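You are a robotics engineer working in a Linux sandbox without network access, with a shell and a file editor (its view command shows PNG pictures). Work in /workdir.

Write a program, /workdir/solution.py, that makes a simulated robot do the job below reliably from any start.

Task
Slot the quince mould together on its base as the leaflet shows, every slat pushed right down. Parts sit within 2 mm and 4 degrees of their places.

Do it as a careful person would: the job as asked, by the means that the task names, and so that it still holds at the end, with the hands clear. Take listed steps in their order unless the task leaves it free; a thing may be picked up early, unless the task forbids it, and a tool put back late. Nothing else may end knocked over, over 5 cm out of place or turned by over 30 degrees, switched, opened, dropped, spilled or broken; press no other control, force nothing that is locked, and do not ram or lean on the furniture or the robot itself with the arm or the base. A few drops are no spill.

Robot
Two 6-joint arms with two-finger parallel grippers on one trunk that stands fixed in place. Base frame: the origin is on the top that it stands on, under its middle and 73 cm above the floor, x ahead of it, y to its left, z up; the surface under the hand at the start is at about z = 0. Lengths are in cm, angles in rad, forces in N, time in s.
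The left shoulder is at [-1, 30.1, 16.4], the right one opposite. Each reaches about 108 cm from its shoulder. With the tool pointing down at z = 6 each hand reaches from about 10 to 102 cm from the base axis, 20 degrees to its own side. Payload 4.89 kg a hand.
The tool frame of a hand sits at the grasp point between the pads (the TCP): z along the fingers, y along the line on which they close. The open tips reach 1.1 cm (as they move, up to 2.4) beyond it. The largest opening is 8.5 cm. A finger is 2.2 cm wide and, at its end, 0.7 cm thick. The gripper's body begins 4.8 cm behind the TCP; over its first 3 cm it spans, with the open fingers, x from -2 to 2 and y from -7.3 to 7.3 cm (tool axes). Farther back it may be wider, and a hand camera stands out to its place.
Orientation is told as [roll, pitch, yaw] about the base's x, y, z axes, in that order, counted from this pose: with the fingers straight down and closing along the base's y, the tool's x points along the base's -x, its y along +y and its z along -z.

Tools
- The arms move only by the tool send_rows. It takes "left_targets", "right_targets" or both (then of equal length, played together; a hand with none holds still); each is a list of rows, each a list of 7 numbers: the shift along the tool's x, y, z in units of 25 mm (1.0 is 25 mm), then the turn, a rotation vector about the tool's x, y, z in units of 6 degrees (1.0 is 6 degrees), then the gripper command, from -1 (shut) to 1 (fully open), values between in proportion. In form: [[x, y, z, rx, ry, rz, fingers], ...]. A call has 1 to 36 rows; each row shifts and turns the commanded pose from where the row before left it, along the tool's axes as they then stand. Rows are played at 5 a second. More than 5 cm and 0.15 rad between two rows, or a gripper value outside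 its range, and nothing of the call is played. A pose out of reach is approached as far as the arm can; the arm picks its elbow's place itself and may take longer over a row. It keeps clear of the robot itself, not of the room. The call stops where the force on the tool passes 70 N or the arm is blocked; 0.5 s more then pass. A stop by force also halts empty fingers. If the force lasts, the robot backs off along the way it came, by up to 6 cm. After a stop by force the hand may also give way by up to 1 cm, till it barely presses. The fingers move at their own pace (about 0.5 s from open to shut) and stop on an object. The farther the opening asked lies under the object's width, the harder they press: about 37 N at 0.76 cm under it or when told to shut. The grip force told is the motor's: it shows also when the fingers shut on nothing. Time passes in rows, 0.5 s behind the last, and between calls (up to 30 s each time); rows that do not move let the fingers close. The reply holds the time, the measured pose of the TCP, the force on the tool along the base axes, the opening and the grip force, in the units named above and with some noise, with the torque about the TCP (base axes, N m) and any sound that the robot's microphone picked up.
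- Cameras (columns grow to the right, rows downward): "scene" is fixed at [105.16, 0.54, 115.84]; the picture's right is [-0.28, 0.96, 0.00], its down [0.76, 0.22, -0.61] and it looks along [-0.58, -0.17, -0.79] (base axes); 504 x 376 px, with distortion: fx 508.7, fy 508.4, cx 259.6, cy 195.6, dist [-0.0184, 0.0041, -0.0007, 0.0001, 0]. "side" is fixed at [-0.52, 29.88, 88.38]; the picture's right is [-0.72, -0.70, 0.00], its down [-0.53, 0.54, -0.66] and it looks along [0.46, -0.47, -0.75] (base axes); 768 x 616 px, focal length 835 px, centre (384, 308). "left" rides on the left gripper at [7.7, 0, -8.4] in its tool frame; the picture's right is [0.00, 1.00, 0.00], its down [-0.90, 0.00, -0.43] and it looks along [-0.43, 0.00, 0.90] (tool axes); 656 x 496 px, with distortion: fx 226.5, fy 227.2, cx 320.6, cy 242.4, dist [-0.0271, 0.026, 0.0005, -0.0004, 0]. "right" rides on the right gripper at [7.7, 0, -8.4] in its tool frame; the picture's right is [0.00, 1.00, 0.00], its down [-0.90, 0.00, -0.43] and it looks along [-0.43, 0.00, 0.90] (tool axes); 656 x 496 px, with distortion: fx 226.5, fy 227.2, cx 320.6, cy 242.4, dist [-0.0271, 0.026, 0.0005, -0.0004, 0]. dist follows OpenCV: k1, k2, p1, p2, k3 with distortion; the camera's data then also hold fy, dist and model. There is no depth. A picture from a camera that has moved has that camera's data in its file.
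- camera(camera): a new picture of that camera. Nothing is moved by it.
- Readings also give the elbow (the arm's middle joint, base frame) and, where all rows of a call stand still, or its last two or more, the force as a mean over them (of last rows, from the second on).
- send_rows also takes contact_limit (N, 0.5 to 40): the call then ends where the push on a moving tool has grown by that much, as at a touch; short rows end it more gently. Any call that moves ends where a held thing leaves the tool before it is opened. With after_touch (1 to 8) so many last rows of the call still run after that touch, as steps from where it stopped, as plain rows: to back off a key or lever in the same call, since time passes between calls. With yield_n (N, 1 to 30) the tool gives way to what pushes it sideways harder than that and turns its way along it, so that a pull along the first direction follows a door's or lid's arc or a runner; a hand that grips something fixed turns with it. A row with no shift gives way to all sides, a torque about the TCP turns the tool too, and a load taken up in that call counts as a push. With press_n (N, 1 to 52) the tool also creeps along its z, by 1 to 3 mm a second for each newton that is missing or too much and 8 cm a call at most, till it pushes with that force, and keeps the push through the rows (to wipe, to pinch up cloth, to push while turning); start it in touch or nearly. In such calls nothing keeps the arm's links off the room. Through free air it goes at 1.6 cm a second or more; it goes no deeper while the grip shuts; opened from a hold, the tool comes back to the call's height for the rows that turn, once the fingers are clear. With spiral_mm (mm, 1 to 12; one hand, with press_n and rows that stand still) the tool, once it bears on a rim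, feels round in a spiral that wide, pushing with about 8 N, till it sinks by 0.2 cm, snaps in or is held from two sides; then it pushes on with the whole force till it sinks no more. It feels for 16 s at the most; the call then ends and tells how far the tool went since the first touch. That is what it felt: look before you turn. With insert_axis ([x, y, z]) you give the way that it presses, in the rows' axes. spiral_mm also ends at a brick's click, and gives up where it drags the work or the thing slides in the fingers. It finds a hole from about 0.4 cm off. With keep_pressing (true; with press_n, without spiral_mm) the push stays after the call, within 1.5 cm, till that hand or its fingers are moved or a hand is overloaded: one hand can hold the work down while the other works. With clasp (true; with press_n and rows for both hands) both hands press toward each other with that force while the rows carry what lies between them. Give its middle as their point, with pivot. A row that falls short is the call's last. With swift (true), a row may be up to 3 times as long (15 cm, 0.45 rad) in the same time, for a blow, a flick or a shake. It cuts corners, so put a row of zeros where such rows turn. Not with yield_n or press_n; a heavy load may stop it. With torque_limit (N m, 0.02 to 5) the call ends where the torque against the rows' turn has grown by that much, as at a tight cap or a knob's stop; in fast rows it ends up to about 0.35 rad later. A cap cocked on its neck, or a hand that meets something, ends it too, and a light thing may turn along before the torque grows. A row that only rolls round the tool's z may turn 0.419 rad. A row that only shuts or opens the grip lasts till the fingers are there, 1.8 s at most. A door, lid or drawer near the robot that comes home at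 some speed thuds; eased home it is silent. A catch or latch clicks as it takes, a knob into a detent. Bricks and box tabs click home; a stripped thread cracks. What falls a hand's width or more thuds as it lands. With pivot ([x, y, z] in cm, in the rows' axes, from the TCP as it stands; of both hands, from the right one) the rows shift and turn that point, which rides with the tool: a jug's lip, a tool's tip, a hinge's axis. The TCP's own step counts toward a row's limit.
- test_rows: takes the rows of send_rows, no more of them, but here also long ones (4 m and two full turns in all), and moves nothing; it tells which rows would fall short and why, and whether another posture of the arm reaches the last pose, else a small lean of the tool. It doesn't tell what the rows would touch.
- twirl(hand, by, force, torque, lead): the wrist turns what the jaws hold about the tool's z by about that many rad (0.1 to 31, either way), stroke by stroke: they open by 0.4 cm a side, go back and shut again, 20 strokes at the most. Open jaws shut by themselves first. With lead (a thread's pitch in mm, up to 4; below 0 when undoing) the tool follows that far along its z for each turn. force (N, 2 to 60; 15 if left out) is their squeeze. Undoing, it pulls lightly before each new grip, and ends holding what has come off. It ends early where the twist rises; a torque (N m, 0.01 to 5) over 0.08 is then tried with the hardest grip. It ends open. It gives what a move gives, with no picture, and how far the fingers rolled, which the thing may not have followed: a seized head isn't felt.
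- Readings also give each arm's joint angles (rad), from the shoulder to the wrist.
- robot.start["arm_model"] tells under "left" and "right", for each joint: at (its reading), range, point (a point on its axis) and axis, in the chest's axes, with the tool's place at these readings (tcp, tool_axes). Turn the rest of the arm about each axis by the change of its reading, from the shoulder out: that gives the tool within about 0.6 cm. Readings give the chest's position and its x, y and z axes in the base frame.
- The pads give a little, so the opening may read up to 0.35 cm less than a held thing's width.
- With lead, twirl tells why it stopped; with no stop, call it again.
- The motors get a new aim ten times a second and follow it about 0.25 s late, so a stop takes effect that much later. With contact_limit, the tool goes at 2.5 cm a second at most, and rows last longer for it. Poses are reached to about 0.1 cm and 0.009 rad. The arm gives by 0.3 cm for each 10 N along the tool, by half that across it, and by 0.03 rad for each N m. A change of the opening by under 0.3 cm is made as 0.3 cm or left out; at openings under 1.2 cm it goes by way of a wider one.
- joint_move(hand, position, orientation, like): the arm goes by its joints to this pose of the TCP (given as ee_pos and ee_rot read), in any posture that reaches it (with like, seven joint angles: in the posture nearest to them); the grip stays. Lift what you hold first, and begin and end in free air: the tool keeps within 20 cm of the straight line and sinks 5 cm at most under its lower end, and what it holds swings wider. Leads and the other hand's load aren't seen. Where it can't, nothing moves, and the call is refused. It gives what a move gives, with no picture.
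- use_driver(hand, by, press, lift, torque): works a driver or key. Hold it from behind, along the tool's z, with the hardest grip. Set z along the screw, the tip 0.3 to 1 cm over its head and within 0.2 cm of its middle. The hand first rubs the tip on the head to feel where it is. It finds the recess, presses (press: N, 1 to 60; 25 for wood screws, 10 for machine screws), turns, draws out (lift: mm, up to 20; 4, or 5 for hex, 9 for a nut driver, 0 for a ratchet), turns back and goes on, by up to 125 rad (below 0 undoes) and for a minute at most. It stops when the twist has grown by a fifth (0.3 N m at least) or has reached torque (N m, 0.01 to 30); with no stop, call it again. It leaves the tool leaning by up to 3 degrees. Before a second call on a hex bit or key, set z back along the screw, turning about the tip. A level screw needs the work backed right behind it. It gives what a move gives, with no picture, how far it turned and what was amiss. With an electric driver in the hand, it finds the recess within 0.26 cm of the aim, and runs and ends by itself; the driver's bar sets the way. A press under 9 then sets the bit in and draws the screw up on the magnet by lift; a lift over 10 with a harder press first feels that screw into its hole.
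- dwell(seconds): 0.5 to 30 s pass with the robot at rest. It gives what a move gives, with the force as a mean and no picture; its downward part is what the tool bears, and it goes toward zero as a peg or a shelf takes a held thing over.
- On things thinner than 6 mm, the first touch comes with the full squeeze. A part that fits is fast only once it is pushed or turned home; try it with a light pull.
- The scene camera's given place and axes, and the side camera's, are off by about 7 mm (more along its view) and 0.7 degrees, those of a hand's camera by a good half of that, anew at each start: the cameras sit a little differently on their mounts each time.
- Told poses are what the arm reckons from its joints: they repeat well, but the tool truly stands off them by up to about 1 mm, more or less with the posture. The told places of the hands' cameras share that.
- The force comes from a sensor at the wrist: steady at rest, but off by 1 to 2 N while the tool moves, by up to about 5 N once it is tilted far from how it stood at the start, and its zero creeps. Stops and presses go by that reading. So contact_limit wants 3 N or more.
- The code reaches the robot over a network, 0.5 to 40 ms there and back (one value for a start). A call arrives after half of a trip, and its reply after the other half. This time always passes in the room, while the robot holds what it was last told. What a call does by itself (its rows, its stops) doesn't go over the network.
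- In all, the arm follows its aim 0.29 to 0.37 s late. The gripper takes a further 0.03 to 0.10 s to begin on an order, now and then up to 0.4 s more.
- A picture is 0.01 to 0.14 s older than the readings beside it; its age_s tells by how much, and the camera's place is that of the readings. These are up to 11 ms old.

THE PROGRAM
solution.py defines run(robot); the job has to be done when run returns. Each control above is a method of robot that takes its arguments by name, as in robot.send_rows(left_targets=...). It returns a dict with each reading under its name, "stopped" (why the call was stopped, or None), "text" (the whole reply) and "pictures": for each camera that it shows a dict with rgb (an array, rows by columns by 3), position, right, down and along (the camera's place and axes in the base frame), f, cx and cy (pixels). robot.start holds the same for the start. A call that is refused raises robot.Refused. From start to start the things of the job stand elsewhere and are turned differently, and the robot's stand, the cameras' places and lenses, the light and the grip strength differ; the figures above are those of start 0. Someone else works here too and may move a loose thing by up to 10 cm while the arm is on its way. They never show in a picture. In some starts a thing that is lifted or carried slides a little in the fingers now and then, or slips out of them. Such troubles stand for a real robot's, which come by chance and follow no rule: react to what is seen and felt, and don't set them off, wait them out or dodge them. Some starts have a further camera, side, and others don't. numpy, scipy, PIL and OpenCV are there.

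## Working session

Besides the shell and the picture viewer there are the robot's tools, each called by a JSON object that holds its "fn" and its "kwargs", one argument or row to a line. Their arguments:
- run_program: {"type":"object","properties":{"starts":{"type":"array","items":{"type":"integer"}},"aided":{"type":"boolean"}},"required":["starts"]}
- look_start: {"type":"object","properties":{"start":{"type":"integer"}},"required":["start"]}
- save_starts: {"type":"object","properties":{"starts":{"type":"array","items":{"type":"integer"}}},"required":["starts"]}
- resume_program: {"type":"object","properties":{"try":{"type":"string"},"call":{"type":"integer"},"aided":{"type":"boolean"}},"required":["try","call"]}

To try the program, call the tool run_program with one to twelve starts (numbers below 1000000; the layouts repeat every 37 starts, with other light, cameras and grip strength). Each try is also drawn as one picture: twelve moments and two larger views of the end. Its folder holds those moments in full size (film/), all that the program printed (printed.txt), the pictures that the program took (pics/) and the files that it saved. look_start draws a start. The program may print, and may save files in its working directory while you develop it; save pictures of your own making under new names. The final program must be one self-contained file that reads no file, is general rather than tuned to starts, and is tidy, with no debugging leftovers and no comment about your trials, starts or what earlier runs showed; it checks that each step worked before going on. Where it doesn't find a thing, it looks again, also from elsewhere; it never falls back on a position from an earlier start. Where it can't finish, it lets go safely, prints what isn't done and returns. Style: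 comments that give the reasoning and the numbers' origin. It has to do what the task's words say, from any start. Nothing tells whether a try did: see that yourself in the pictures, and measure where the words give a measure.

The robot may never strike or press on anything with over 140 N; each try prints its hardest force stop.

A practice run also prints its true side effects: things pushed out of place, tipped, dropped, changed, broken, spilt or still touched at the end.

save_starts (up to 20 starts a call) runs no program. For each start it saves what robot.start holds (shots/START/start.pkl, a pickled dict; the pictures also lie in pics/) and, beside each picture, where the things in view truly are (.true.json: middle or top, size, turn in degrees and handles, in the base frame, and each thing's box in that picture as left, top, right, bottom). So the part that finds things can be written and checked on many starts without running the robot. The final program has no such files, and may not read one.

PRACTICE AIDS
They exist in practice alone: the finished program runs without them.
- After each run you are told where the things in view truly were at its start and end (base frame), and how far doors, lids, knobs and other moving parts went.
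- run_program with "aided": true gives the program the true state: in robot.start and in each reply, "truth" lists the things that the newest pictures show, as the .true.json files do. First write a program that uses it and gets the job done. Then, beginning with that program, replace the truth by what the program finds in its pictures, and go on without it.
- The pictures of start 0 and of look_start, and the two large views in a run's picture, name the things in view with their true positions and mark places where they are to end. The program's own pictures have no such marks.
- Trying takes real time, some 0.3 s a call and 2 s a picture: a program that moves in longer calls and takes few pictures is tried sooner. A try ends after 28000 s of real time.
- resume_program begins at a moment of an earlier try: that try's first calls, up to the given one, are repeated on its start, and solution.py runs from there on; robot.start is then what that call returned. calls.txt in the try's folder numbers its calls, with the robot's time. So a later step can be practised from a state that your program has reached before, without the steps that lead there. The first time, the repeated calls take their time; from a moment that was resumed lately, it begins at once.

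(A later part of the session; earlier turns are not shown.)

View /workdir/tmp/a.png

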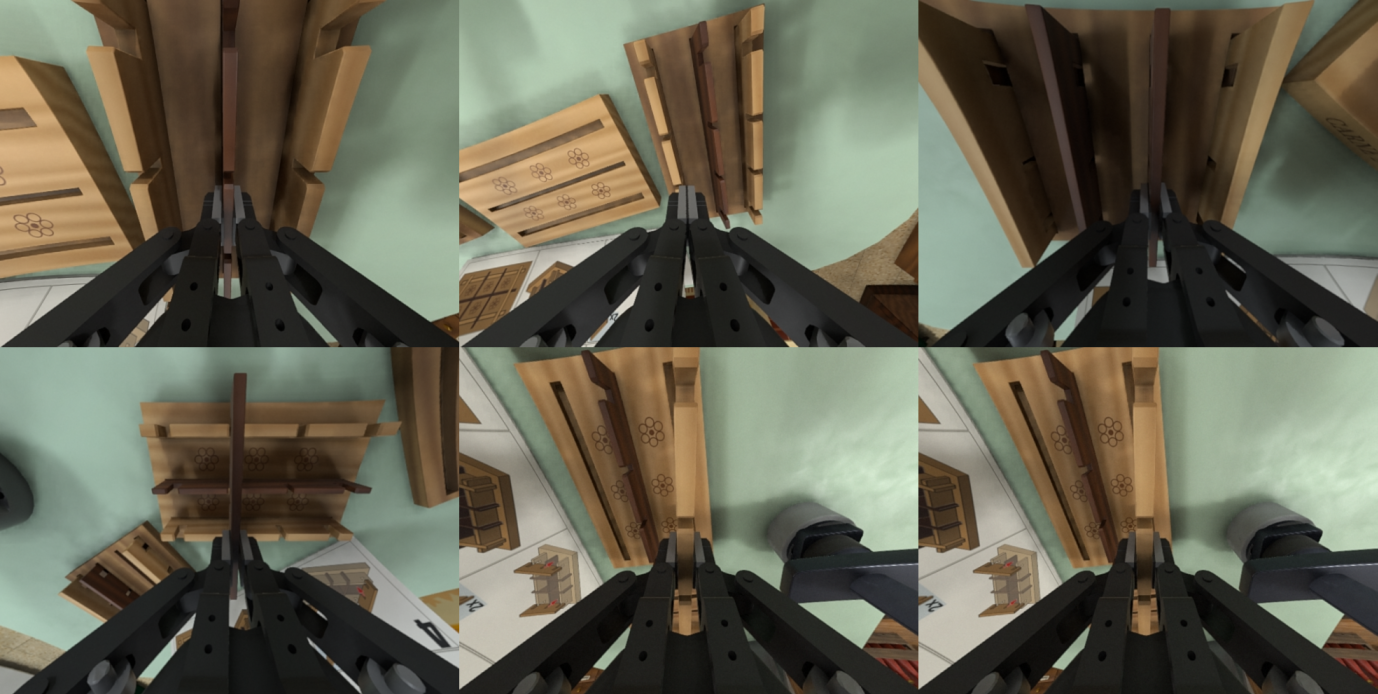

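```bash
cd /workdir && ls && wc -l src/*.py && cat src/a_geom.py
```

```text
build.py
dbg.py
lib0.py
mont.py
pics
runs
shots
solution.py
src
start0
tmp
vis0.py
  304 src/a_geom.py
   75 src/b_arm.py
  266 src/c_task.py
   15 src/z_debug.py
  660 total
"""Slot the quince mould together."""
import cv2
import numpy as np
from numpy.linalg import inv, norm
from scipy.ndimage import gaussian_filter1d
from scipy.optimize import least_squares
from scipy.spatial.transform import Rotation

BASE_HALF = (13.0, 8.5)
BASE_TOP = 2.6
GROOVE_DEPTH = 0.7
GROOVE_PITCH = 5.6
PLAY = 0.06
HOLDER_TOP = 1.8
HOLDER_FLOOR = 0.8
HOLDER_PITCH = 4.8
THICK, THIN = 1.0, 0.6
BEVEL = 0.25
NOTCH_PLAY = 0.045
NOTCHES = ((-9.3, THICK), (-3.1, THIN), (3.1, THIN), (9.3, THICK))

FLIP = np.diag([-1.0, 1.0, -1.0])
MOUNT = np.array([[0, 0.9023, 0.4311, -7.7],
                  [1, 0, 0, 0],
                  [0, 0.4311, -0.9023, 8.4],
                  [0, 0, 0, 1]])
MAX_OPENING = 8.5


class Trouble(Exception):
    """A step has failed in a way that the program cannot mend."""


def pose(shift=(0, 0, 0), turn=(0, 0, 0)):
    T = np.eye(4)
    T[:3, :3] = Rotation.from_rotvec(turn).as_matrix()
    T[:3, 3] = shift
    return T


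def at(x=0.0, y=0.0, z=0.0, yaw=0.0):
    return pose((x, y, z), (0, 0, yaw))


def pitched(angle):
    return pose(turn=(0, angle, 0))


def apply(T, points):
    return np.asarray(points, float) @ T[:3, :3].T + T[:3, 3]


def twist(T):
    return np.r_[T[:3, 3], Rotation.from_matrix(T[:3, :3]).as_rotvec()]


def yaw_of(T):
    return np.arctan2(T[1, 0], T[0, 0])


def wrap(angle, period=2 * np.pi):
    return (angle + period / 2) % period - period / 2


def levelled(T, z=None):
    return at(T[0, 3], T[1, 3], T[2, 3] if z is None else z, yaw_of(T))


def facing(T, yaw=0.0):
    """T or T turned half round, whichever points nearer to the given yaw."""
    return T if abs(wrap(yaw_of(T) - yaw)) <= np.pi / 2 else T @ at(yaw=np.pi)


# ------------------------------------------------------------------ edge models
ANY, DARKER, LINE, RIM = range(4)


def edge(a, b, out, kind, step=0.3, trim=0.2):
    a, b = np.array(a, float), np.array(b, float)
    length = norm(b - a)
    along = (b - a) / length
    s = np.linspace(trim, length - trim, max(3, int(length / step)))
    return np.hstack([a + s[:, None] * along, np.tile(np.r_[along, out, kind], (len(s), 1))])


def rectangle(y, hx, hy, kind, inward=False):
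    k = -1 if inward else 1
    sides = []
    for s in (-1, 1):
        sides.append(edge((-hx, y + s * hy, 0), (hx, y + s * hy, 0), (0, s * k, 0), kind))
        sides.append(edge((s * hx, y - hy, 0), (s * hx, y + hy, 0), (s * k, 0, 0), kind, step=0.2))
    return np.vstack(sides)


def flowers():
    petal, arc = np.meshgrid(np.arange(6) * np.pi / 3, np.linspace(-1.5, 1.5, 7))
    ray = lambda a: np.stack([np.cos(a), np.sin(a), 0 * a], -1).reshape(-1, 3)
    out = ray(petal + arc)
    ring = np.hstack([0.98 * ray(petal) + 0.445 * out, np.cross((0, 0, 1), out), out,
                      np.full((len(out), 1), LINE)])
    return np.vstack([ring + np.r_[x, y, np.zeros(8)] for x in (-6.125, 0, 6.125) for y in (-2.71, 2.71)])


def moved(edges, T):
    R = T[:3, :3]
    return np.hstack([apply(T, edges[:, :3]), edges[:, 3:6] @ R.T, edges[:, 6:9] @ R.T, edges[:, 9:]])


class Part:
    def __init__(self, name, is_rail, thickness, slot, place):
        self.name, self.is_rail, self.thickness = name, is_rail, thickness
        self.length, self.height = (23.0, 5.2) if is_rail else (15.0, 4.5)
        self.slot = at(y=slot * HOLDER_PITCH, z=HOLDER_FLOOR - HOLDER_TOP + self.height)
        self.place = place
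        self.where = "holder"

    def box(self, T):
        return T @ at(z=-self.height / 2), np.array([self.length, self.thickness, self.height]) / 2

    def top_edges(self, eye):
        """Edges of the top face, as seen from the point eye (part frame)."""
        h, end = self.thickness / 2, self.length / 2
        cuts, bevel = [-end], 0.0
        if self.is_rail:
            bevel = BEVEL
            for x, width in NOTCHES:
                cuts += [x - width / 2 - NOTCH_PLAY, x + width / 2 + NOTCH_PLAY]
        cuts.append(end)
        edges = []
        for a, b in zip(cuts[::2], cuts[1::2]):
            for s, x in ((-1, a), (1, b)):
                edges.append(edge((a + bevel, s * h, 0), (b - bevel, s * h, 0), (0, s, 0), ANY, trim=0.1))
                bevel_seen = s * (eye[0] - x) + eye[2] > 0
                x, z = (x, -bevel) if bevel_seen else (x - s * bevel, 0)
                kind = ANY if abs(x) > end - 0.5 else DARKER
                edges.append(edge((x, -h, z), (x, h, z), (s, 0, 0), kind, step=0.12, trim=0.13))
        return np.vstack(edges)


class Board:
    """The base or a holder: a flat block with grooves. Its frame is in the middle of its top."""

    def __init__(self, name, half, top, marks):
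        self.name, self.half, self.top = name, half, top
        self.edges = np.vstack([rectangle(0, *half, RIM)] + marks)
        self.pose = None


def make_base():
    grooves = [rectangle(k * GROOVE_PITCH, 11.5 + PLAY, t / 2 + PLAY, DARKER, inward=True)
               for k, t in ((-1, THICK), (0, THIN), (1, THICK))]
    return Board("base", BASE_HALF, BASE_TOP, grooves + [flowers()])


# ------------------------------------------------------------------ pictures
def hidden(points, eye, boxes, margin):
    """Which points lie behind one of the boxes (pose, half size), seen from eye."""
    behind = np.zeros(len(points), bool)
    for T, half in boxes:
        to_box = inv(T)
        start = apply(to_box, eye)
        ray = apply(to_box, points) - start
        ray[np.abs(ray) < 1e-9] = 1e-9
        a, b = (-half - margin - start) / ray, (half + margin - start) / ray
        enter, leave = np.minimum(a, b).max(1), np.maximum(a, b).min(1)
        behind |= (enter < leave) & (leave > 0) & (enter < 1 - (0.4 + 2 * margin) / norm(ray, axis=1))
    return behind


class View:
    """One picture with its camera."""

    def __init__(self, picture, eye_error=np.eye(4), opening=None):
        self.rgb = picture["rgb"].astype(np.float32)
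        self.told = np.eye(4)
        axes = np.stack([picture["right"], picture["down"], picture["along"]], 1)
        self.told[:3, :3] = Rotation.from_matrix(axes).as_matrix()
        self.told[:3, 3] = picture["position"]
        self.camera = self.told @ eye_error
        self.hand = self.told @ inv(MOUNT)
        self.focal = np.array([picture["f"], picture.get("fy", picture["f"])])
        self.centre = np.array([picture["cx"], picture["cy"]])
        self.dist = picture.get("dist", np.zeros(5))
        self.boxes = [] if opening is None else self.gripper_boxes(opening)

    @property
    def eye(self):
        return self.camera[:3, 3]

    def gripper_boxes(self, opening):
        boxes = [(self.hand @ at(z=9.4), np.array([3.4, 3.8, 3.3]))]
        tip = 2.4 - 1.3 * (opening / MAX_OPENING) ** 2
        for s in (-1, 1):
            y = s * opening / 2
            boxes.append((self.hand @ at(0, y + s * 0.8, 2.5 - tip), np.array([1.1, 0.7, 2.5])))
            boxes.append((self.hand @ at(0, y + s * 2.3, 7.2 - tip), np.array([1.7, 2.0, 2.6])))
        return boxes

    def project(self, points):
        q = (points - self.eye) @ self.camera[:3, :3]
        depth = np.maximum(q[..., 2], 1e-3)
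        x, y = q[..., 0] / depth, q[..., 1] / depth
        r = x * x + y * y
        k1, k2, p1, p2, k3 = self.dist
        gain = 1 + np.minimum(r, 4) * (k1 + np.minimum(r, 4) * (k2 + np.minimum(r, 4) * k3))
        bent = np.stack([x * gain + 2 * p1 * x * y + p2 * (r + 2 * x * x),
                         y * gain + p1 * (r + 2 * y * y) + 2 * p2 * x * y], -1)
        return np.clip(bent * self.focal + self.centre, -1e4, 1e4)

    def sees(self, points, boxes=(), margin=0.1):
        uv = self.project(points)
        size = np.array(self.rgb.shape[1::-1])
        inside = ((uv > 4) & (uv < size - 5)).all(1)
        return inside & ~hidden(points, self.eye, self.boxes + list(boxes), margin)

    def sample(self, uv):
        uv = uv.astype(np.float32)
        return cv2.remap(self.rgb, uv[..., 0], uv[..., 1], cv2.INTER_LINEAR, borderMode=cv2.BORDER_REPLICATE)

    def find_edges(self, edges, reach):
        """Search across each model edge point, reach pixels either way."""
        uv = self.project(edges[:, :3])
        along = self.project(edges[:, :3] + 0.01 * edges[:, 3:6]) - uv
        along /= norm(along, axis=1, keepdims=True) + 1e-12
        across = np.stack([-along[:, 1], along[:, 0]], 1)
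        outward = self.project(edges[:, :3] + 0.01 * edges[:, 6:9]) - uv
        across *= np.sign(np.sum(across * outward, 1, keepdims=True))
        step, pad = 0.25, 8
        s = step * np.arange(-round(reach / step) - pad, round(reach / step) + pad + 1)
        line = uv[:, None] + s[:, None] * across[:, None]
        colour = sum(self.sample(line + k * along[:, None]) for k in (-0.8, 0, 0.8)) / 3
        slope = gaussian_filter1d(colour, 0.6 / step, axis=1, order=1) / step
        bend = gaussian_filter1d(colour.mean(2), 0.6 / step, axis=1, order=2) / step ** 2
        change = norm(slope, axis=2) / np.sqrt(3)
        rim = np.maximum(2 * (slope[..., 1] - slope[..., 0]), 0.5 * change)
        strength = np.choose(edges[:, 9:].astype(int), [change, -slope.mean(2), bend, rim])
        strength = strength / (colour.mean(2) + 25)
        a, b, c = strength[:, pad - 1:-pad - 1], strength[:, pad:-pad], strength[:, pad + 1:-pad + 1]
        peaks = np.where((b >= a) & (b > c), b, 0) * (1 - 0.5 * (s[pad:-pad] / reach) ** 2)
        pick = np.arange(len(uv)), peaks.argmax(1)
        a, b, c = a[pick], b[pick], c[pick]
        found = (peaks[pick] > 0) & (b > 0.025)
        offset = s[pick[1] + pad] + step * np.where(found, (a - c) / (2 * (a - 2 * b + c) - 1e-9), 0)
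        return uv + offset[:, None] * across, across, found

    def fit(self, edges, start, spread, boxes=(), reaches=(6, 3, 1.5, 1.5), margin=0.1):
        """Pose near start that lays the model's edges on the picture's.

        Returns the pose and the share and number of visible edge points that were found within 0.8 px.
        """
        spread = np.maximum(np.asarray(spread, float), 1e-5)
        x = np.zeros(6)
        placed = lambda x: start @ pose(x[:3], x[3:])
        for reach in reaches:
            world = moved(edges, placed(x))
            seen = self.sees(world[:, :3], [(placed(x) @ T, half) for T, half in boxes], margin)
            if seen.sum() < 20:
                return start, 0.0, 0
            target, across, found = self.find_edges(world[seen], reach)
            points = edges[seen, :3]
            miss = lambda x: np.sum((self.project(apply(placed(x), points)) - target) * across, 1)
            for _ in range(5):
                r = miss(x)
                J = np.stack([(miss(x + 1e-4 * e) - r) / 1e-4 for e in np.eye(6)], 1)
                w = found / (1 + (r / (0.25 * reach)) ** 2)
                x = x - np.linalg.solve(J.T @ (J * w[:, None]) + np.diag(spread ** -2.0),
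                                        J.T @ (w * r) + x / spread ** 2)
        good = found & (np.abs(miss(x)) < 0.8)
        return placed(x), good.mean(), int(good.sum())

    def plan(self, z, cell=0.33):
        """The picture redrawn on the plane at height z: grid points, colours and what is in sight."""
        reach = 1.3 * (self.eye[2] - z)
        xs, ys = (np.arange(c - reach, c + reach, cell) for c in self.eye[:2])
        grid = np.stack(np.meshgrid(xs, ys, [z]), -1)[:, :, 0]
        seen = self.sees(grid.reshape(-1, 3), margin=0.3).reshape(grid.shape[:2])
        return grid, self.sample(self.project(grid)), seen

    def wood_blocks(self, half, z, count=5, cell=0.33):
        """The likeliest poses of a wooden rectangle of that size on the cloth."""
        grid, colour, seen = self.plan(z, cell)
        redness = np.log((colour[..., 0] + 8) / (colour[..., 1] + 8))
        cloth = np.percentile(redness[seen], 15)
        wood = np.where(seen, np.clip((redness - cloth - 0.2) / 0.08, -1, 1), 0).astype(np.float32)
        n = int((np.hypot(*half) + 3) / cell)
        u, v = np.meshgrid(*[np.arange(-n, n + 1) * cell] * 2)
        best, best_yaw = np.full(wood.shape, -9.0), np.zeros(wood.shape)
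        for yaw in np.radians(np.arange(-90, 90, 2.5)):
            c, s = np.cos(yaw), np.sin(yaw)
            out = np.maximum(np.abs(c * u + s * v) - half[0], np.abs(c * v - s * u) - half[1])
            inner, band, ring = out < 0, (out < 0) & (out > -1.5), (out >= 0) & (out < 1.5)
            kernel = inner / inner.sum() + band / band.sum() - ring / ring.sum()
            score = cv2.filter2D(wood, -1, kernel.astype(np.float32), borderType=cv2.BORDER_CONSTANT)
            best_yaw[score > best] = yaw
            best = np.maximum(best, score)
        poses = []
        for _ in range(count):
            k = np.unravel_index(best.argmax(), best.shape)
            if best[k] < 1.2:
                break
            poses.append(at(*grid[k][:2], z, best_yaw[k]))
            best[norm(grid - grid[k], axis=2) < 2.5] = -9
        return poses
```

```bash
cd /workdir && cat src/b_arm.py src/c_task.py src/z_debug.py build.py dbg.py
```

```text
# ------------------------------------------------------------------ the arms
class Arm:
    def __init__(self, robot, side):
        self.robot, self.side = robot, side
        self.reply = robot.start
        self.opening = MAX_OPENING
        self.bias = np.zeros(3)
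        self.eye_error = np.eye(4)
        self.aim = self.measured()

    def read(self, name):
        return np.array(self.reply[f"{self.side}_{name}"], float)

    def measured(self):
        T = np.eye(4)
        T[:3, :3] = Rotation.from_euler("xyz", self.read("ee_rot")).as_matrix()
        T[:3, 3] = self.read("ee_pos") + self.bias
        return T

    def rows_to(self, goal, step, turn):
        shift, spin = goal[:3, 3] - self.aim[:3, 3], twist(inv(self.aim) @ goal)[3:]
        n = max(1, int(np.ceil(max(norm(shift) / step, norm(spin) / turn))))
        rows, R = [], self.aim[:3, :3]
        for _ in range(n):
            rows.append(np.r_[FLIP @ R.T @ shift / n / 2.5, FLIP @ spin / n / np.radians(6)])
            R = R @ Rotation.from_rotvec(spin / n).as_matrix()
        self.aim = goal.copy()
        return rows

    def move(self, *goals, opening=None, step=4.0, turn=0.13, rest=0, **limits):
        """Go through the goals in straight lines. Returns False if the move was stopped."""
        if opening is not None:
            self.opening = opening
        rows = [row for goal in goals for row in self.rows_to(goal, step, turn)] + [np.zeros(6)] * rest
        rows = [[*map(float, row), 2 * self.opening / MAX_OPENING - 1] for row in rows]
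        for k in range(0, len(rows), 36):
            self.reply = self.robot.send_rows(**{f"{self.side}_targets": rows[k:k + 36]}, **limits)
            if self.reply["stopped"]:
                log("STOP", self.side, self.reply["stopped"])  # DBG
                self.aim = self.measured()
                return False
            if "sound" in self.reply["text"] or "heard" in self.reply["text"]: log("SOUND", self.reply["text"])  # DBG
        return True

    def rise(self, z, **how):
        if self.aim[2, 3] < z:
            return self.move(at(z=z - self.aim[2, 3]) @ self.aim, **how)
        return True

    def travel(self, goal, z, **how):
        """Up to height z, across, and down to the goal."""
        over = lambda T: at(z=max(0.0, z - T[2, 3])) @ T
        stops = [T for T, end in ((over(self.aim), self.aim), (over(goal), goal)) if T[2, 3] > end[2, 3] + 0.01]
        return self.move(*stops, goal, **how)

    def set_fingers(self, opening):
        self.move(opening=opening, rest=3)
        return float(self.read("grip_width"))

    def load(self):
        """Force and torque on the hand at rest."""
        self.move(rest=3)
        return np.r_[self.read("wrist_force"), self.read("ft_torque")]

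    def look(self, free=True):
        picture = self.robot.camera(camera=self.side)["pictures"][self.side]
        view = View(picture, self.eye_error, float(self.read("grip_width")))
        view.no = shot(self, picture)  # DBG
        self.bias += 0.5 * (view.hand[:3, 3] - self.measured()[:3, 3])
        if free:
            error = twist(inv(self.aim) @ view.hand)
            self.aim = self.aim @ pose(0.25 * error[:3], 0.25 * error[3:])
        return view


# ------------------------------------------------------------------ the job
CARRY_Z = 14.5
SURVEY_Z = 30.0
TIP = 2.4


class Job:
    def __init__(self, robot):
        self.left, self.right = Arm(robot, "left"), Arm(robot, "right")
        rail_z, slat_z = 5.2 - GROOVE_DEPTH, 4.5
        self.rails = [Part("middle rail", True, THIN, 0, at(z=rail_z)),
                      Part("side rail", True, THICK, -1, at(y=-GROOVE_PITCH, z=rail_z)),
                      Part("side rail", True, THICK, 1, at(y=GROOVE_PITCH, z=rail_z))]
        self.slats = [Part("thin slat" if t == THIN else "end slat", False, t, slot, at(x, 0, slat_z, np.pi / 2))
                      for slot, (x, t) in ((0.5, NOTCHES[1]), (-0.5, NOTCHES[2]), (1.5, NOTCHES[0]), (-1.5, NOTCHES[3]))]
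        self.base = make_base()
        self.rail_holder = self.make_holder("rail holder", (12.7, 7.2), self.rails)
        self.slat_holder = self.make_holder("slat holder", (8.7, 9.6), self.slats)
        self.held = None

    @staticmethod
    def make_holder(name, half, parts):
        slots = [rectangle(p.slot[1, 3], p.length / 2 + PLAY, p.thickness / 2 + PLAY, DARKER, inward=True) for p in parts]
        holder = Board(name, half, HOLDER_TOP, slots)
        for p in parts:
            p.holder = holder
        return holder

    def standing_on(self, board):
        parts = self.rails + self.slats
        if board is self.base:
            return [(p, p.place) for p in parts if p.where == "base"]
        return [(p, p.slot) for p in parts if p.where == "holder" and p.holder is board]

    # -------------------------------------------------------------- finding things
    def fit_board(self, view, board, start, spread, reaches):
        standing = self.standing_on(board)
        edges = [board.edges]
        if board is not self.base:
            edges += [moved(p.top_edges(apply(inv(start @ T), view.eye)), T) for p, T in standing]
        return view.fit(np.vstack(edges), start, spread, [p.box(T) for p, T in standing], reaches)

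    def spot(self, view, board, loose=False):
        """The board's pose in this view, or None."""
        spread = [1, 1, 0.4, 0.015, 0.015, 0.1] if loose else [1, 1, 0.1, 0.004, 0.004, 0.1]
        if board.pose is not None:
            for reaches in ((3, 2, 1.5, 1.5), (10, 6, 3, 1.5, 1.5)):
                T, share, count = self.fit_board(view, board, board.pose, spread, reaches)
                log(" spot", view.no, board.name, fmt(T), round(share, 2), count)  # DBG
                if share > 0.72 and count > 100:
                    board.pose = levelled(T, board.top)
                    return T
        fits = []
        for start in view.wood_blocks(board.half, board.top):
            if board.pose is not None:
                start = facing(start, yaw_of(board.pose))
            start = levelled(self.fit_board(view, board, start, spread, (12, 8, 5))[0], board.top)
            fits.append(self.fit_board(view, board, start, spread, (6, 3, 1.5, 1.5)))
            log(" search", view.no, board.name, fmt(fits[-1][0]), round(fits[-1][1], 2), fits[-1][2])  # DBG
        fits = [f for f in fits if f[1] > 0.72 and f[2] > 100]
        if not fits:
            return None
        T = max(fits, key=lambda f: f[1])[0]
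        board.pose = levelled(T, board.top)
        return T

    def survey(self, arm, board, loose=False):
        """Look for the board from high up, from several places."""
        side = 1 if arm is self.left else -1
        x, y = (30, 0) if board is self.base else (30, 22 * side)
        if board.pose is not None:
            x, y = board.pose[:2, 3]
        for dx, dy, yaw in ((0, 0, 0), (-6, 12 * side, 0.5), (-6, -12 * side, -0.5), (4, 22 * side, 0)):
            arm.travel(at(min(x, 34) + dx, y + dy, SURVEY_Z, yaw), SURVEY_Z, rest=1)
            if self.spot(self.look(arm), board, loose) is not None:
                return
        raise Trouble(f"the {board.name} was not found")

    def look(self, arm, free=True):
        view = arm.look(free)
        if self.held is not None:
            view.boxes.append(self.held.box(view.hand @ self.held.grasp))
        return view

    def calibrate(self, arm):
        for _ in range(3):
            self.survey(arm, self.base, loose=True)
            seen = []
            for yaw, dy in ((-1.3, 0), (0, 5), (0, -5), (1.3, 0)):
                arm.move(at(*self.base.pose[:2, 3], CARRY_Z, yaw) @ at(3, dy), rest=1)
                view = arm.look()
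                T = self.spot(view, self.base, loose=True)
                if T is not None:
                    seen.append((view.told, inv(view.camera) @ self.fit_board(view, self.base, T, [1, 1, 1, 0.1, 0.1, 0.1], (1.5, 1.5))[0]))
            if len(seen) < 4:
                continue

            def miss(x):
                to_base = inv(self.base.pose @ at(*x[6:]))
                each = [twist(to_base @ told @ pose(x[:3], x[3:6]) @ T) / np.repeat([0.02, 0.0015], 3) for told, T in seen]
                return np.r_[np.concatenate(each), x[:3] / 0.4, x[3:6] / 0.01, x[8] / 0.02]
            found = least_squares(miss, np.zeros(10), x_scale="jac")
            log("calib", arm.side, found.x, found.fun[:24].round(1))  # DBG
            if np.abs(found.fun).max() < 5:
                arm.eye_error = pose(found.x[:3], found.x[3:6])
                self.base.pose = levelled(self.base.pose @ at(*found.x[6:]), BASE_TOP)
                return
        raise Trouble(f"the {arm.side} hand's camera could not be calibrated")

    def fit_part(self, view, part, start, spread, reaches=(6, 3, 1.5, 1.5)):
        return view.fit(part.top_edges(apply(inv(start), view.eye)), start, spread, reaches=reaches, margin=0.0)

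    def see_grasp(self, arm, part, free=True):
        view = arm.look(free)
        T, share, count = self.fit_part(view, part, view.hand @ part.grasp, [1, 0.05, 0.1, 0, 0.01, 0.005])
        log(" grasp", view.no, fmt(inv(view.hand) @ T), round(share, 2), count, "w", arm.read("grip_width"))  # DBG
        if share < 0.5 or arm.read("grip_width") < 0.2:
            raise Trouble("part lost")
        part.grasp = inv(view.hand) @ T
        view.boxes.append(part.box(T))
        return view

    # -------------------------------------------------------------- taking a part
    def take(self, arm, part):
        holder = part.holder
        grasp = at(0, 0, 0.7) if part.is_rail else at(-2.6, 0, 0.5)
        if holder.pose is None:
            self.survey(arm, holder)
        for _ in range(6):
            goal = facing(holder.pose @ part.slot) @ inv(grasp)
            arm.travel(at(z=5) @ goal, CARRY_Z, opening=part.thickness + 1.8, rest=1)
            view = arm.look()
            if self.spot(view, holder) is None:
                self.survey(arm, holder)
                continue
            T, share, count = self.fit_part(view, part, facing(holder.pose @ part.slot), [0.1, 0.1, 0.03, 0, 0, 0.01], (3, 2, 1.5))
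            log(" part", view.no, fmt(T), round(share, 2), count)  # DBG
            before, goal = goal, levelled(T) @ inv(grasp)
            if share < 0.4 or norm(goal[:2, 3] - before[:2, 3]) > 1:
                continue
            arm.move(at(z=3.5) @ goal)
            if arm.move(goal, step=0.5, contact_limit=6):
                view = arm.look()
                T, share, count = self.fit_part(view, part, T, [0.1, 0.1, 0.03, 0, 0, 0.01], (4, 2, 1.5))
                log(" part", view.no, fmt(inv(view.hand) @ T), round(share, 2), count)  # DBG
                if share > 0.5 and abs(arm.set_fingers(0) - part.thickness) < 0.2:
                    part.grasp, part.where, self.held = inv(view.hand) @ T, "hand", part
                    self.see_grasp(arm, part, free=False)
                    arm.move(at(z=1.6) @ arm.aim, step=0.4)
                    return
                arm.set_fingers(part.thickness + 1.8)
            arm.rise(CARRY_Z)
        raise Trouble(f"a {part.name} could not be taken")

    # -------------------------------------------------------------- setting a part
    def line_up(self, arm, part, wanted, point, tolerance):
        """Bring the held part to the pose wanted(base pose); point of it to within tolerance sideways."""
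        arm.travel(at(z=3) @ wanted(self.base.pose) @ inv(part.grasp), CARRY_Z, rest=1)
        for attempt in range(14):
            view = self.see_grasp(arm, part)
            base = self.spot(view, self.base)
            if base is None:
                self.survey(arm, self.base)
                arm.travel(at(z=3) @ wanted(self.base.pose) @ inv(part.grasp), CARRY_Z, rest=1)
                continue
            target = wanted(levelled(base))
            goal = target @ inv(part.grasp)
            error = apply(inv(target) @ view.hand @ part.grasp, point) - point
            turn = twist(inv(goal) @ view.hand)[3:]
            log(" err", error, turn)  # DBG
            if np.abs(turn).max() < 0.007:
                if (np.abs(error) < tolerance).all():
                    return target
                goal[:3, :3] = arm.aim[:3, :3]
                goal[:3, 3] = view.hand[:3, 3] - target[:3, :3] @ error
            if norm(error[:2]) > 1.5:
                arm.travel(at(z=3) @ goal, CARRY_Z, rest=1)
            else:
                arm.move(at(0.4, 0.4, 0.8) @ goal, goal, rest=1)
        raise Trouble(f"a {part.name} could not be lined up")

    def set_rail(self, arm, part):
        end = np.array([-part.length / 2, 0, -part.height])
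        yaw = yaw_of(facing(self.base.pose))

        def wanted(base, height=0.4, inset=0.2, slope=0.04):
            seat = facing(base @ part.place, yaw)
            return seat @ pose(end + (inset, 0, GROOVE_DEPTH + height), (0, -slope, 0)) @ pose(-end)

        for attempt in range(4):
            self.line_up(arm, part, wanted, end, (0.1, 0.025, 0.1))
            rest = arm.load()
            arm.move(at(z=-0.8) @ arm.aim, step=0.2)
            load = arm.load() - rest
            log("  in", load)  # DBG
            if load[2] > 1.5:
                arm.move(at(z=1.0) @ arm.aim, rest=1)
                continue
            along = arm.aim[:3, 0] * (1, 1, 0)
            arm.move(pose(-0.32 * along - (0, 0, 0.1)) @ arm.aim, step=0.2)
            log("  slid", arm.load() - rest)  # DBG
            corner = part.grasp @ pose(end)
            arm.move(arm.aim @ corner @ pitched(0.04) @ inv(corner), step=0.12)
            load = arm.load() - rest
            log("  level", load)  # DBG
            if load[2] > 1.5:
                arm.move(at(z=1.5) @ arm.aim, rest=1)
                continue
            arm.move(pose(0.06 * along - (0, 0, 0.6)) @ arm.aim, step=0.2)
            log("  pressed", arm.load() - rest, fmt(inv(self.base.pose) @ arm.measured() @ part.grasp))  # DBG
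            self.see_grasp(arm, part, free=False)
            arm.move(at(z=0.35) @ arm.aim)
            log("  eased", arm.load() - rest)  # DBG
            return self.let_go(arm, part)
        raise Trouble(f"a {part.name} did not enter its groove")

    def set_slat(self, arm, part):
        yaw = yaw_of(facing(self.base.pose @ part.place))
        wanted = lambda base: at(z=part.height + 0.5) @ facing(base @ part.place, yaw)
        for attempt in range(4):
            self.line_up(arm, part, wanted, np.array([0, 0, -part.height]), (0.06, 0.06, 0.15))
            rest = arm.load()
            for d in (2.5, 0.6, 1.0, 0.8, 0.5):
                arm.move(at(z=-d) @ arm.aim, step=0.3, contact_limit=15)
                log("  down", arm.load() - rest, fmt(inv(self.base.pose) @ arm.measured() @ part.grasp))  # DBG
            self.see_grasp(arm, part, free=False)
            arm.move(at(z=0.35) @ arm.aim)
            return self.let_go(arm, part)

    def let_go(self, arm, part):
        arm.set_fingers(part.thickness + 1.2)
        part.where, self.held = "base", None
        arm.move(at(z=4) @ arm.aim, step=1.5, rest=1)
        view = arm.look()
        base = self.spot(view, self.base)
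        T, share, count = self.fit_part(view, part, self.base.pose @ part.place, [0.3, 0.3, 0.3, 0, 0.03, 0.03])
        log("PLACED", part.name, view.no, fmt(inv(self.base.pose @ part.place) @ T), round(share, 2), count, arm.reply["clock"])  # DBG

    def park(self, arm):
        arm.travel(at(28, 42 if arm is self.left else -52, SURVEY_Z), CARRY_Z + 6)

    def run(self):
        for arm in (self.left, self.right):
            arm.rise(38, opening=0)
            arm.travel(at(28, 42 if arm is self.left else -52, SURVEY_Z), 38)
        self.calibrate(self.right)
        self.park(self.right)
        self.calibrate(self.left)
        for part in self.rails:
            self.take(self.left, part)
            self.set_rail(self.left, part)
        self.park(self.left)
        for part in self.slats:
            self.take(self.right, part)
            self.set_slat(self.right, part)
        self.park(self.right)


def run(robot):
    try:
        Job(robot).run()
    except Trouble as trouble:
        print("Not done:", trouble)
    finally:  # DBG
        dump()  # DBG

import pickle
np.set_printoptions(precision=3, suppress=True, linewidth=200)
SHOTS = []
LOG = []
def log(*a): LOG.append(" ".join(str(x) for x in a))
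def fmt(T):
    t = twist(T); return "(%.2f %.2f %.2f | %.1f %.1f %.1f)" % (*t[:3], *np.degrees(Rotation.from_matrix(T[:3, :3]).as_euler("xyz")))
def shot(arm, picture):
    p = {k: v for k, v in picture.items() if k != "rgb"}
    p["png"] = cv2.imencode(".png", picture["rgb"])[1]
    SHOTS.append((arm.side, p, arm.eye_error.copy(), float(arm.read("grip_width")), arm.reply["clock"]))
    return len(SHOTS) - 1
def dump():
    pickle.dump(SHOTS, open("shots.pkl", "wb")); open("log.txt", "w").write("\n".join(LOG) + "\n")
import sys,glob,re
final=len(sys.argv)>1 and sys.argv[1]=='final'
s=''.join(open(f).read() for f in sorted(glob.glob('/workdir/src/[a-z]_*.py')) if not(final and 'z_debug' in f))
if final: s=''.join(l for l in s.splitlines(True) if not l.rstrip().endswith('# DBG'))
compile(s,'solution.py','exec'); open('/workdir/solution.py','w').write(s)
if not final: open('/workdir/tmp/devsol.py','w').write(s)
import sys, pickle, numpy as np, cv2
sys.path.insert(0,'/workdir/src')
np.set_printoptions(precision=3,suppress=True,linewidth=200)
def overlay(view,edges,boxes=(),sc=2,margin=0.1,im=None,col=(255,0,0)):
    if im is None: im=cv2.resize(view.rgb.astype(np.uint8),None,fx=sc,fy=sc,interpolation=cv2.INTER_CUBIC)
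    uv=view.project(edges[:,:3]); s=view.sees(edges[:,:3],boxes,margin)
    for p,k in zip(uv,s):
        cv2.circle(im,(int(round((p[0]+.5)*sc-.5)),int(round((p[1]+.5)*sc-.5))),1 if sc>1 else 0,col if k else (0,0,255),-1)
    return im
def save(fn,im): cv2.imwrite(fn,np.ascontiguousarray(im[...,::-1]))
sys.path.insert(0,'/workdir/tmp')
def shots(run):
    import devsol
    out=[]
    for side,p,E,w,t in pickle.load(open(f'/workdir/runs/{run}/shots.pkl','rb')):
        p=dict(p); p['rgb']=cv2.imdecode(p.pop('png'),1); v=devsol.View(p,E,w); v.side=side; v.t=t; v.no=len(out); v.pic=p; v.E=E; v.w=w; out.append(v)
    return out
def sheet(fn,ims,cols=2,sc=1):
    ims=[np.asarray(i).astype(np.uint8) for i in ims]
    while len(ims)%cols: ims.append(ims[0]*0)
    M=np.vstack([np.hstack(ims[k:k+cols]) for k in range(0,len(ims),cols)])
    save(fn,cv2.resize(M,None,fx=sc,fy=sc,interpolation=cv2.INTER_AREA if sc<1 else cv2.INTER_CUBIC))
if __name__=='__main__':
    ims=[]
    for a in sys.argv[3:]:
        r,k=a.split(':'); S=shots(r); ims+=[S[int(i)].rgb for i in k.split(',')]
    sheet('/workdir/tmp/a.png',ims,int(sys.argv[1]),float(sys.argv[2]))
```

```bash
cd /workdir; ls runs; cat runs/008_start6/log.txt | tail -30; ls runs/008_start6; cat runs/008_start6/printed.txt
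```

```text
002_start1
004_start0
005_start0
006_start0
007_start0
008_start1
008_start10
008_start2
008_start3
008_start4
008_start5
008_start6
008_start8
 grasp 30 (0.03 0.04 0.74 | -0.2 0.1 0.2) 0.88 116 w 0.99
 spot 30 base (27.83 -9.06 2.62 | 0.0 -0.0 55.8) 1.0 256
 err [ 0.02  -0.047  0.019] [-0.    -0.002 -0.001]
 grasp 31 (0.03 0.04 0.74 | -0.2 0.1 0.2) 0.88 116 w 0.99
 spot 31 base (27.83 -9.06 2.63 | 0.0 -0.0 55.8) 1.0 257
 err [ 0.038 -0.029 -0.015] [-0.    -0.002 -0.001]
 grasp 32 (0.03 0.04 0.74 | -0.2 0.1 0.2) 0.88 116 w 0.99
 spot 32 base (27.83 -9.07 2.63 | 0.0 -0.0 55.8) 0.99 255
 err [ 0.005 -0.032 -0.011] [-0.    -0.002 -0.001]
 grasp 33 (0.03 0.04 0.74 | -0.2 0.1 0.2) 0.88 116 w 0.99
 spot 33 base (27.83 -9.06 2.63 | 0.1 -0.0 55.8) 0.99 257
 err [ 0.025 -0.015  0.03 ] [-0.    -0.002 -0.001]
  in [-0.4   0.2   0.1  -0.05 -0.06  0.02]
  slid [ 0.3   2.3   0.5  -0.06 -0.15  0.  ]
  level [ 0.4   1.4   0.5  -0.02 -0.08 -0.01]
  pressed [-1.4   3.1  11.2   0.01  0.    0.  ] (-0.11 5.57 4.59 | -0.1 -0.2 0.2)
 grasp 34 (0.03 0.04 0.74 | -0.2 0.1 0.2) 0.9 119 w 0.99
  eased [-0.1   1.3   3.5  -0.1   0.01 -0.03]
 spot 35 base (27.83 -9.08 2.61 | 0.0 0.1 55.8) 0.96 381
PLACED side rail 35 (-0.08 -0.01 0.07 | -0.0 -0.1 0.1) 0.98 185 144.8
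 search 36 slat holder (32.60 -36.15 1.76 | -0.0 -0.0 -1.2) 0.84 740
 search 36 slat holder (25.89 -11.83 1.77 | 0.0 -0.1 -34.4) 0.39 345
 search 36 slat holder (29.66 -6.31 1.75 | 0.1 -0.0 -34.4) 0.33 294
 search 36 slat holder (27.71 -9.15 1.74 | -0.0 -0.0 -34.3) 0.31 272
 search 36 slat holder (35.51 16.71 1.77 | 0.0 0.0 -90.0) 0.19 165
 spot 37 slat holder (32.62 -36.13 1.76 | 0.0 0.0 -1.2) 0.9 644
 part 37 (32.67 -33.74 5.29 | 0.0 0.0 -1.0) 0.87 96
 part 38 (-2.60 0.07 0.49 | -0.1 -0.1 -0.3) 0.84 92
 grasp 39 (-2.61 0.04 0.49 | -0.1 -0.2 -0.1) 0.84 92 w 0.6
 grasp 40 (-2.62 -0.02 0.47 | -0.1 -0.2 -0.0) 0.34 33 w 0.6
calls.txt
film
film.png
log.txt
pics
printed.txt
shots.pkl
solution.py
Not done: part lost
```

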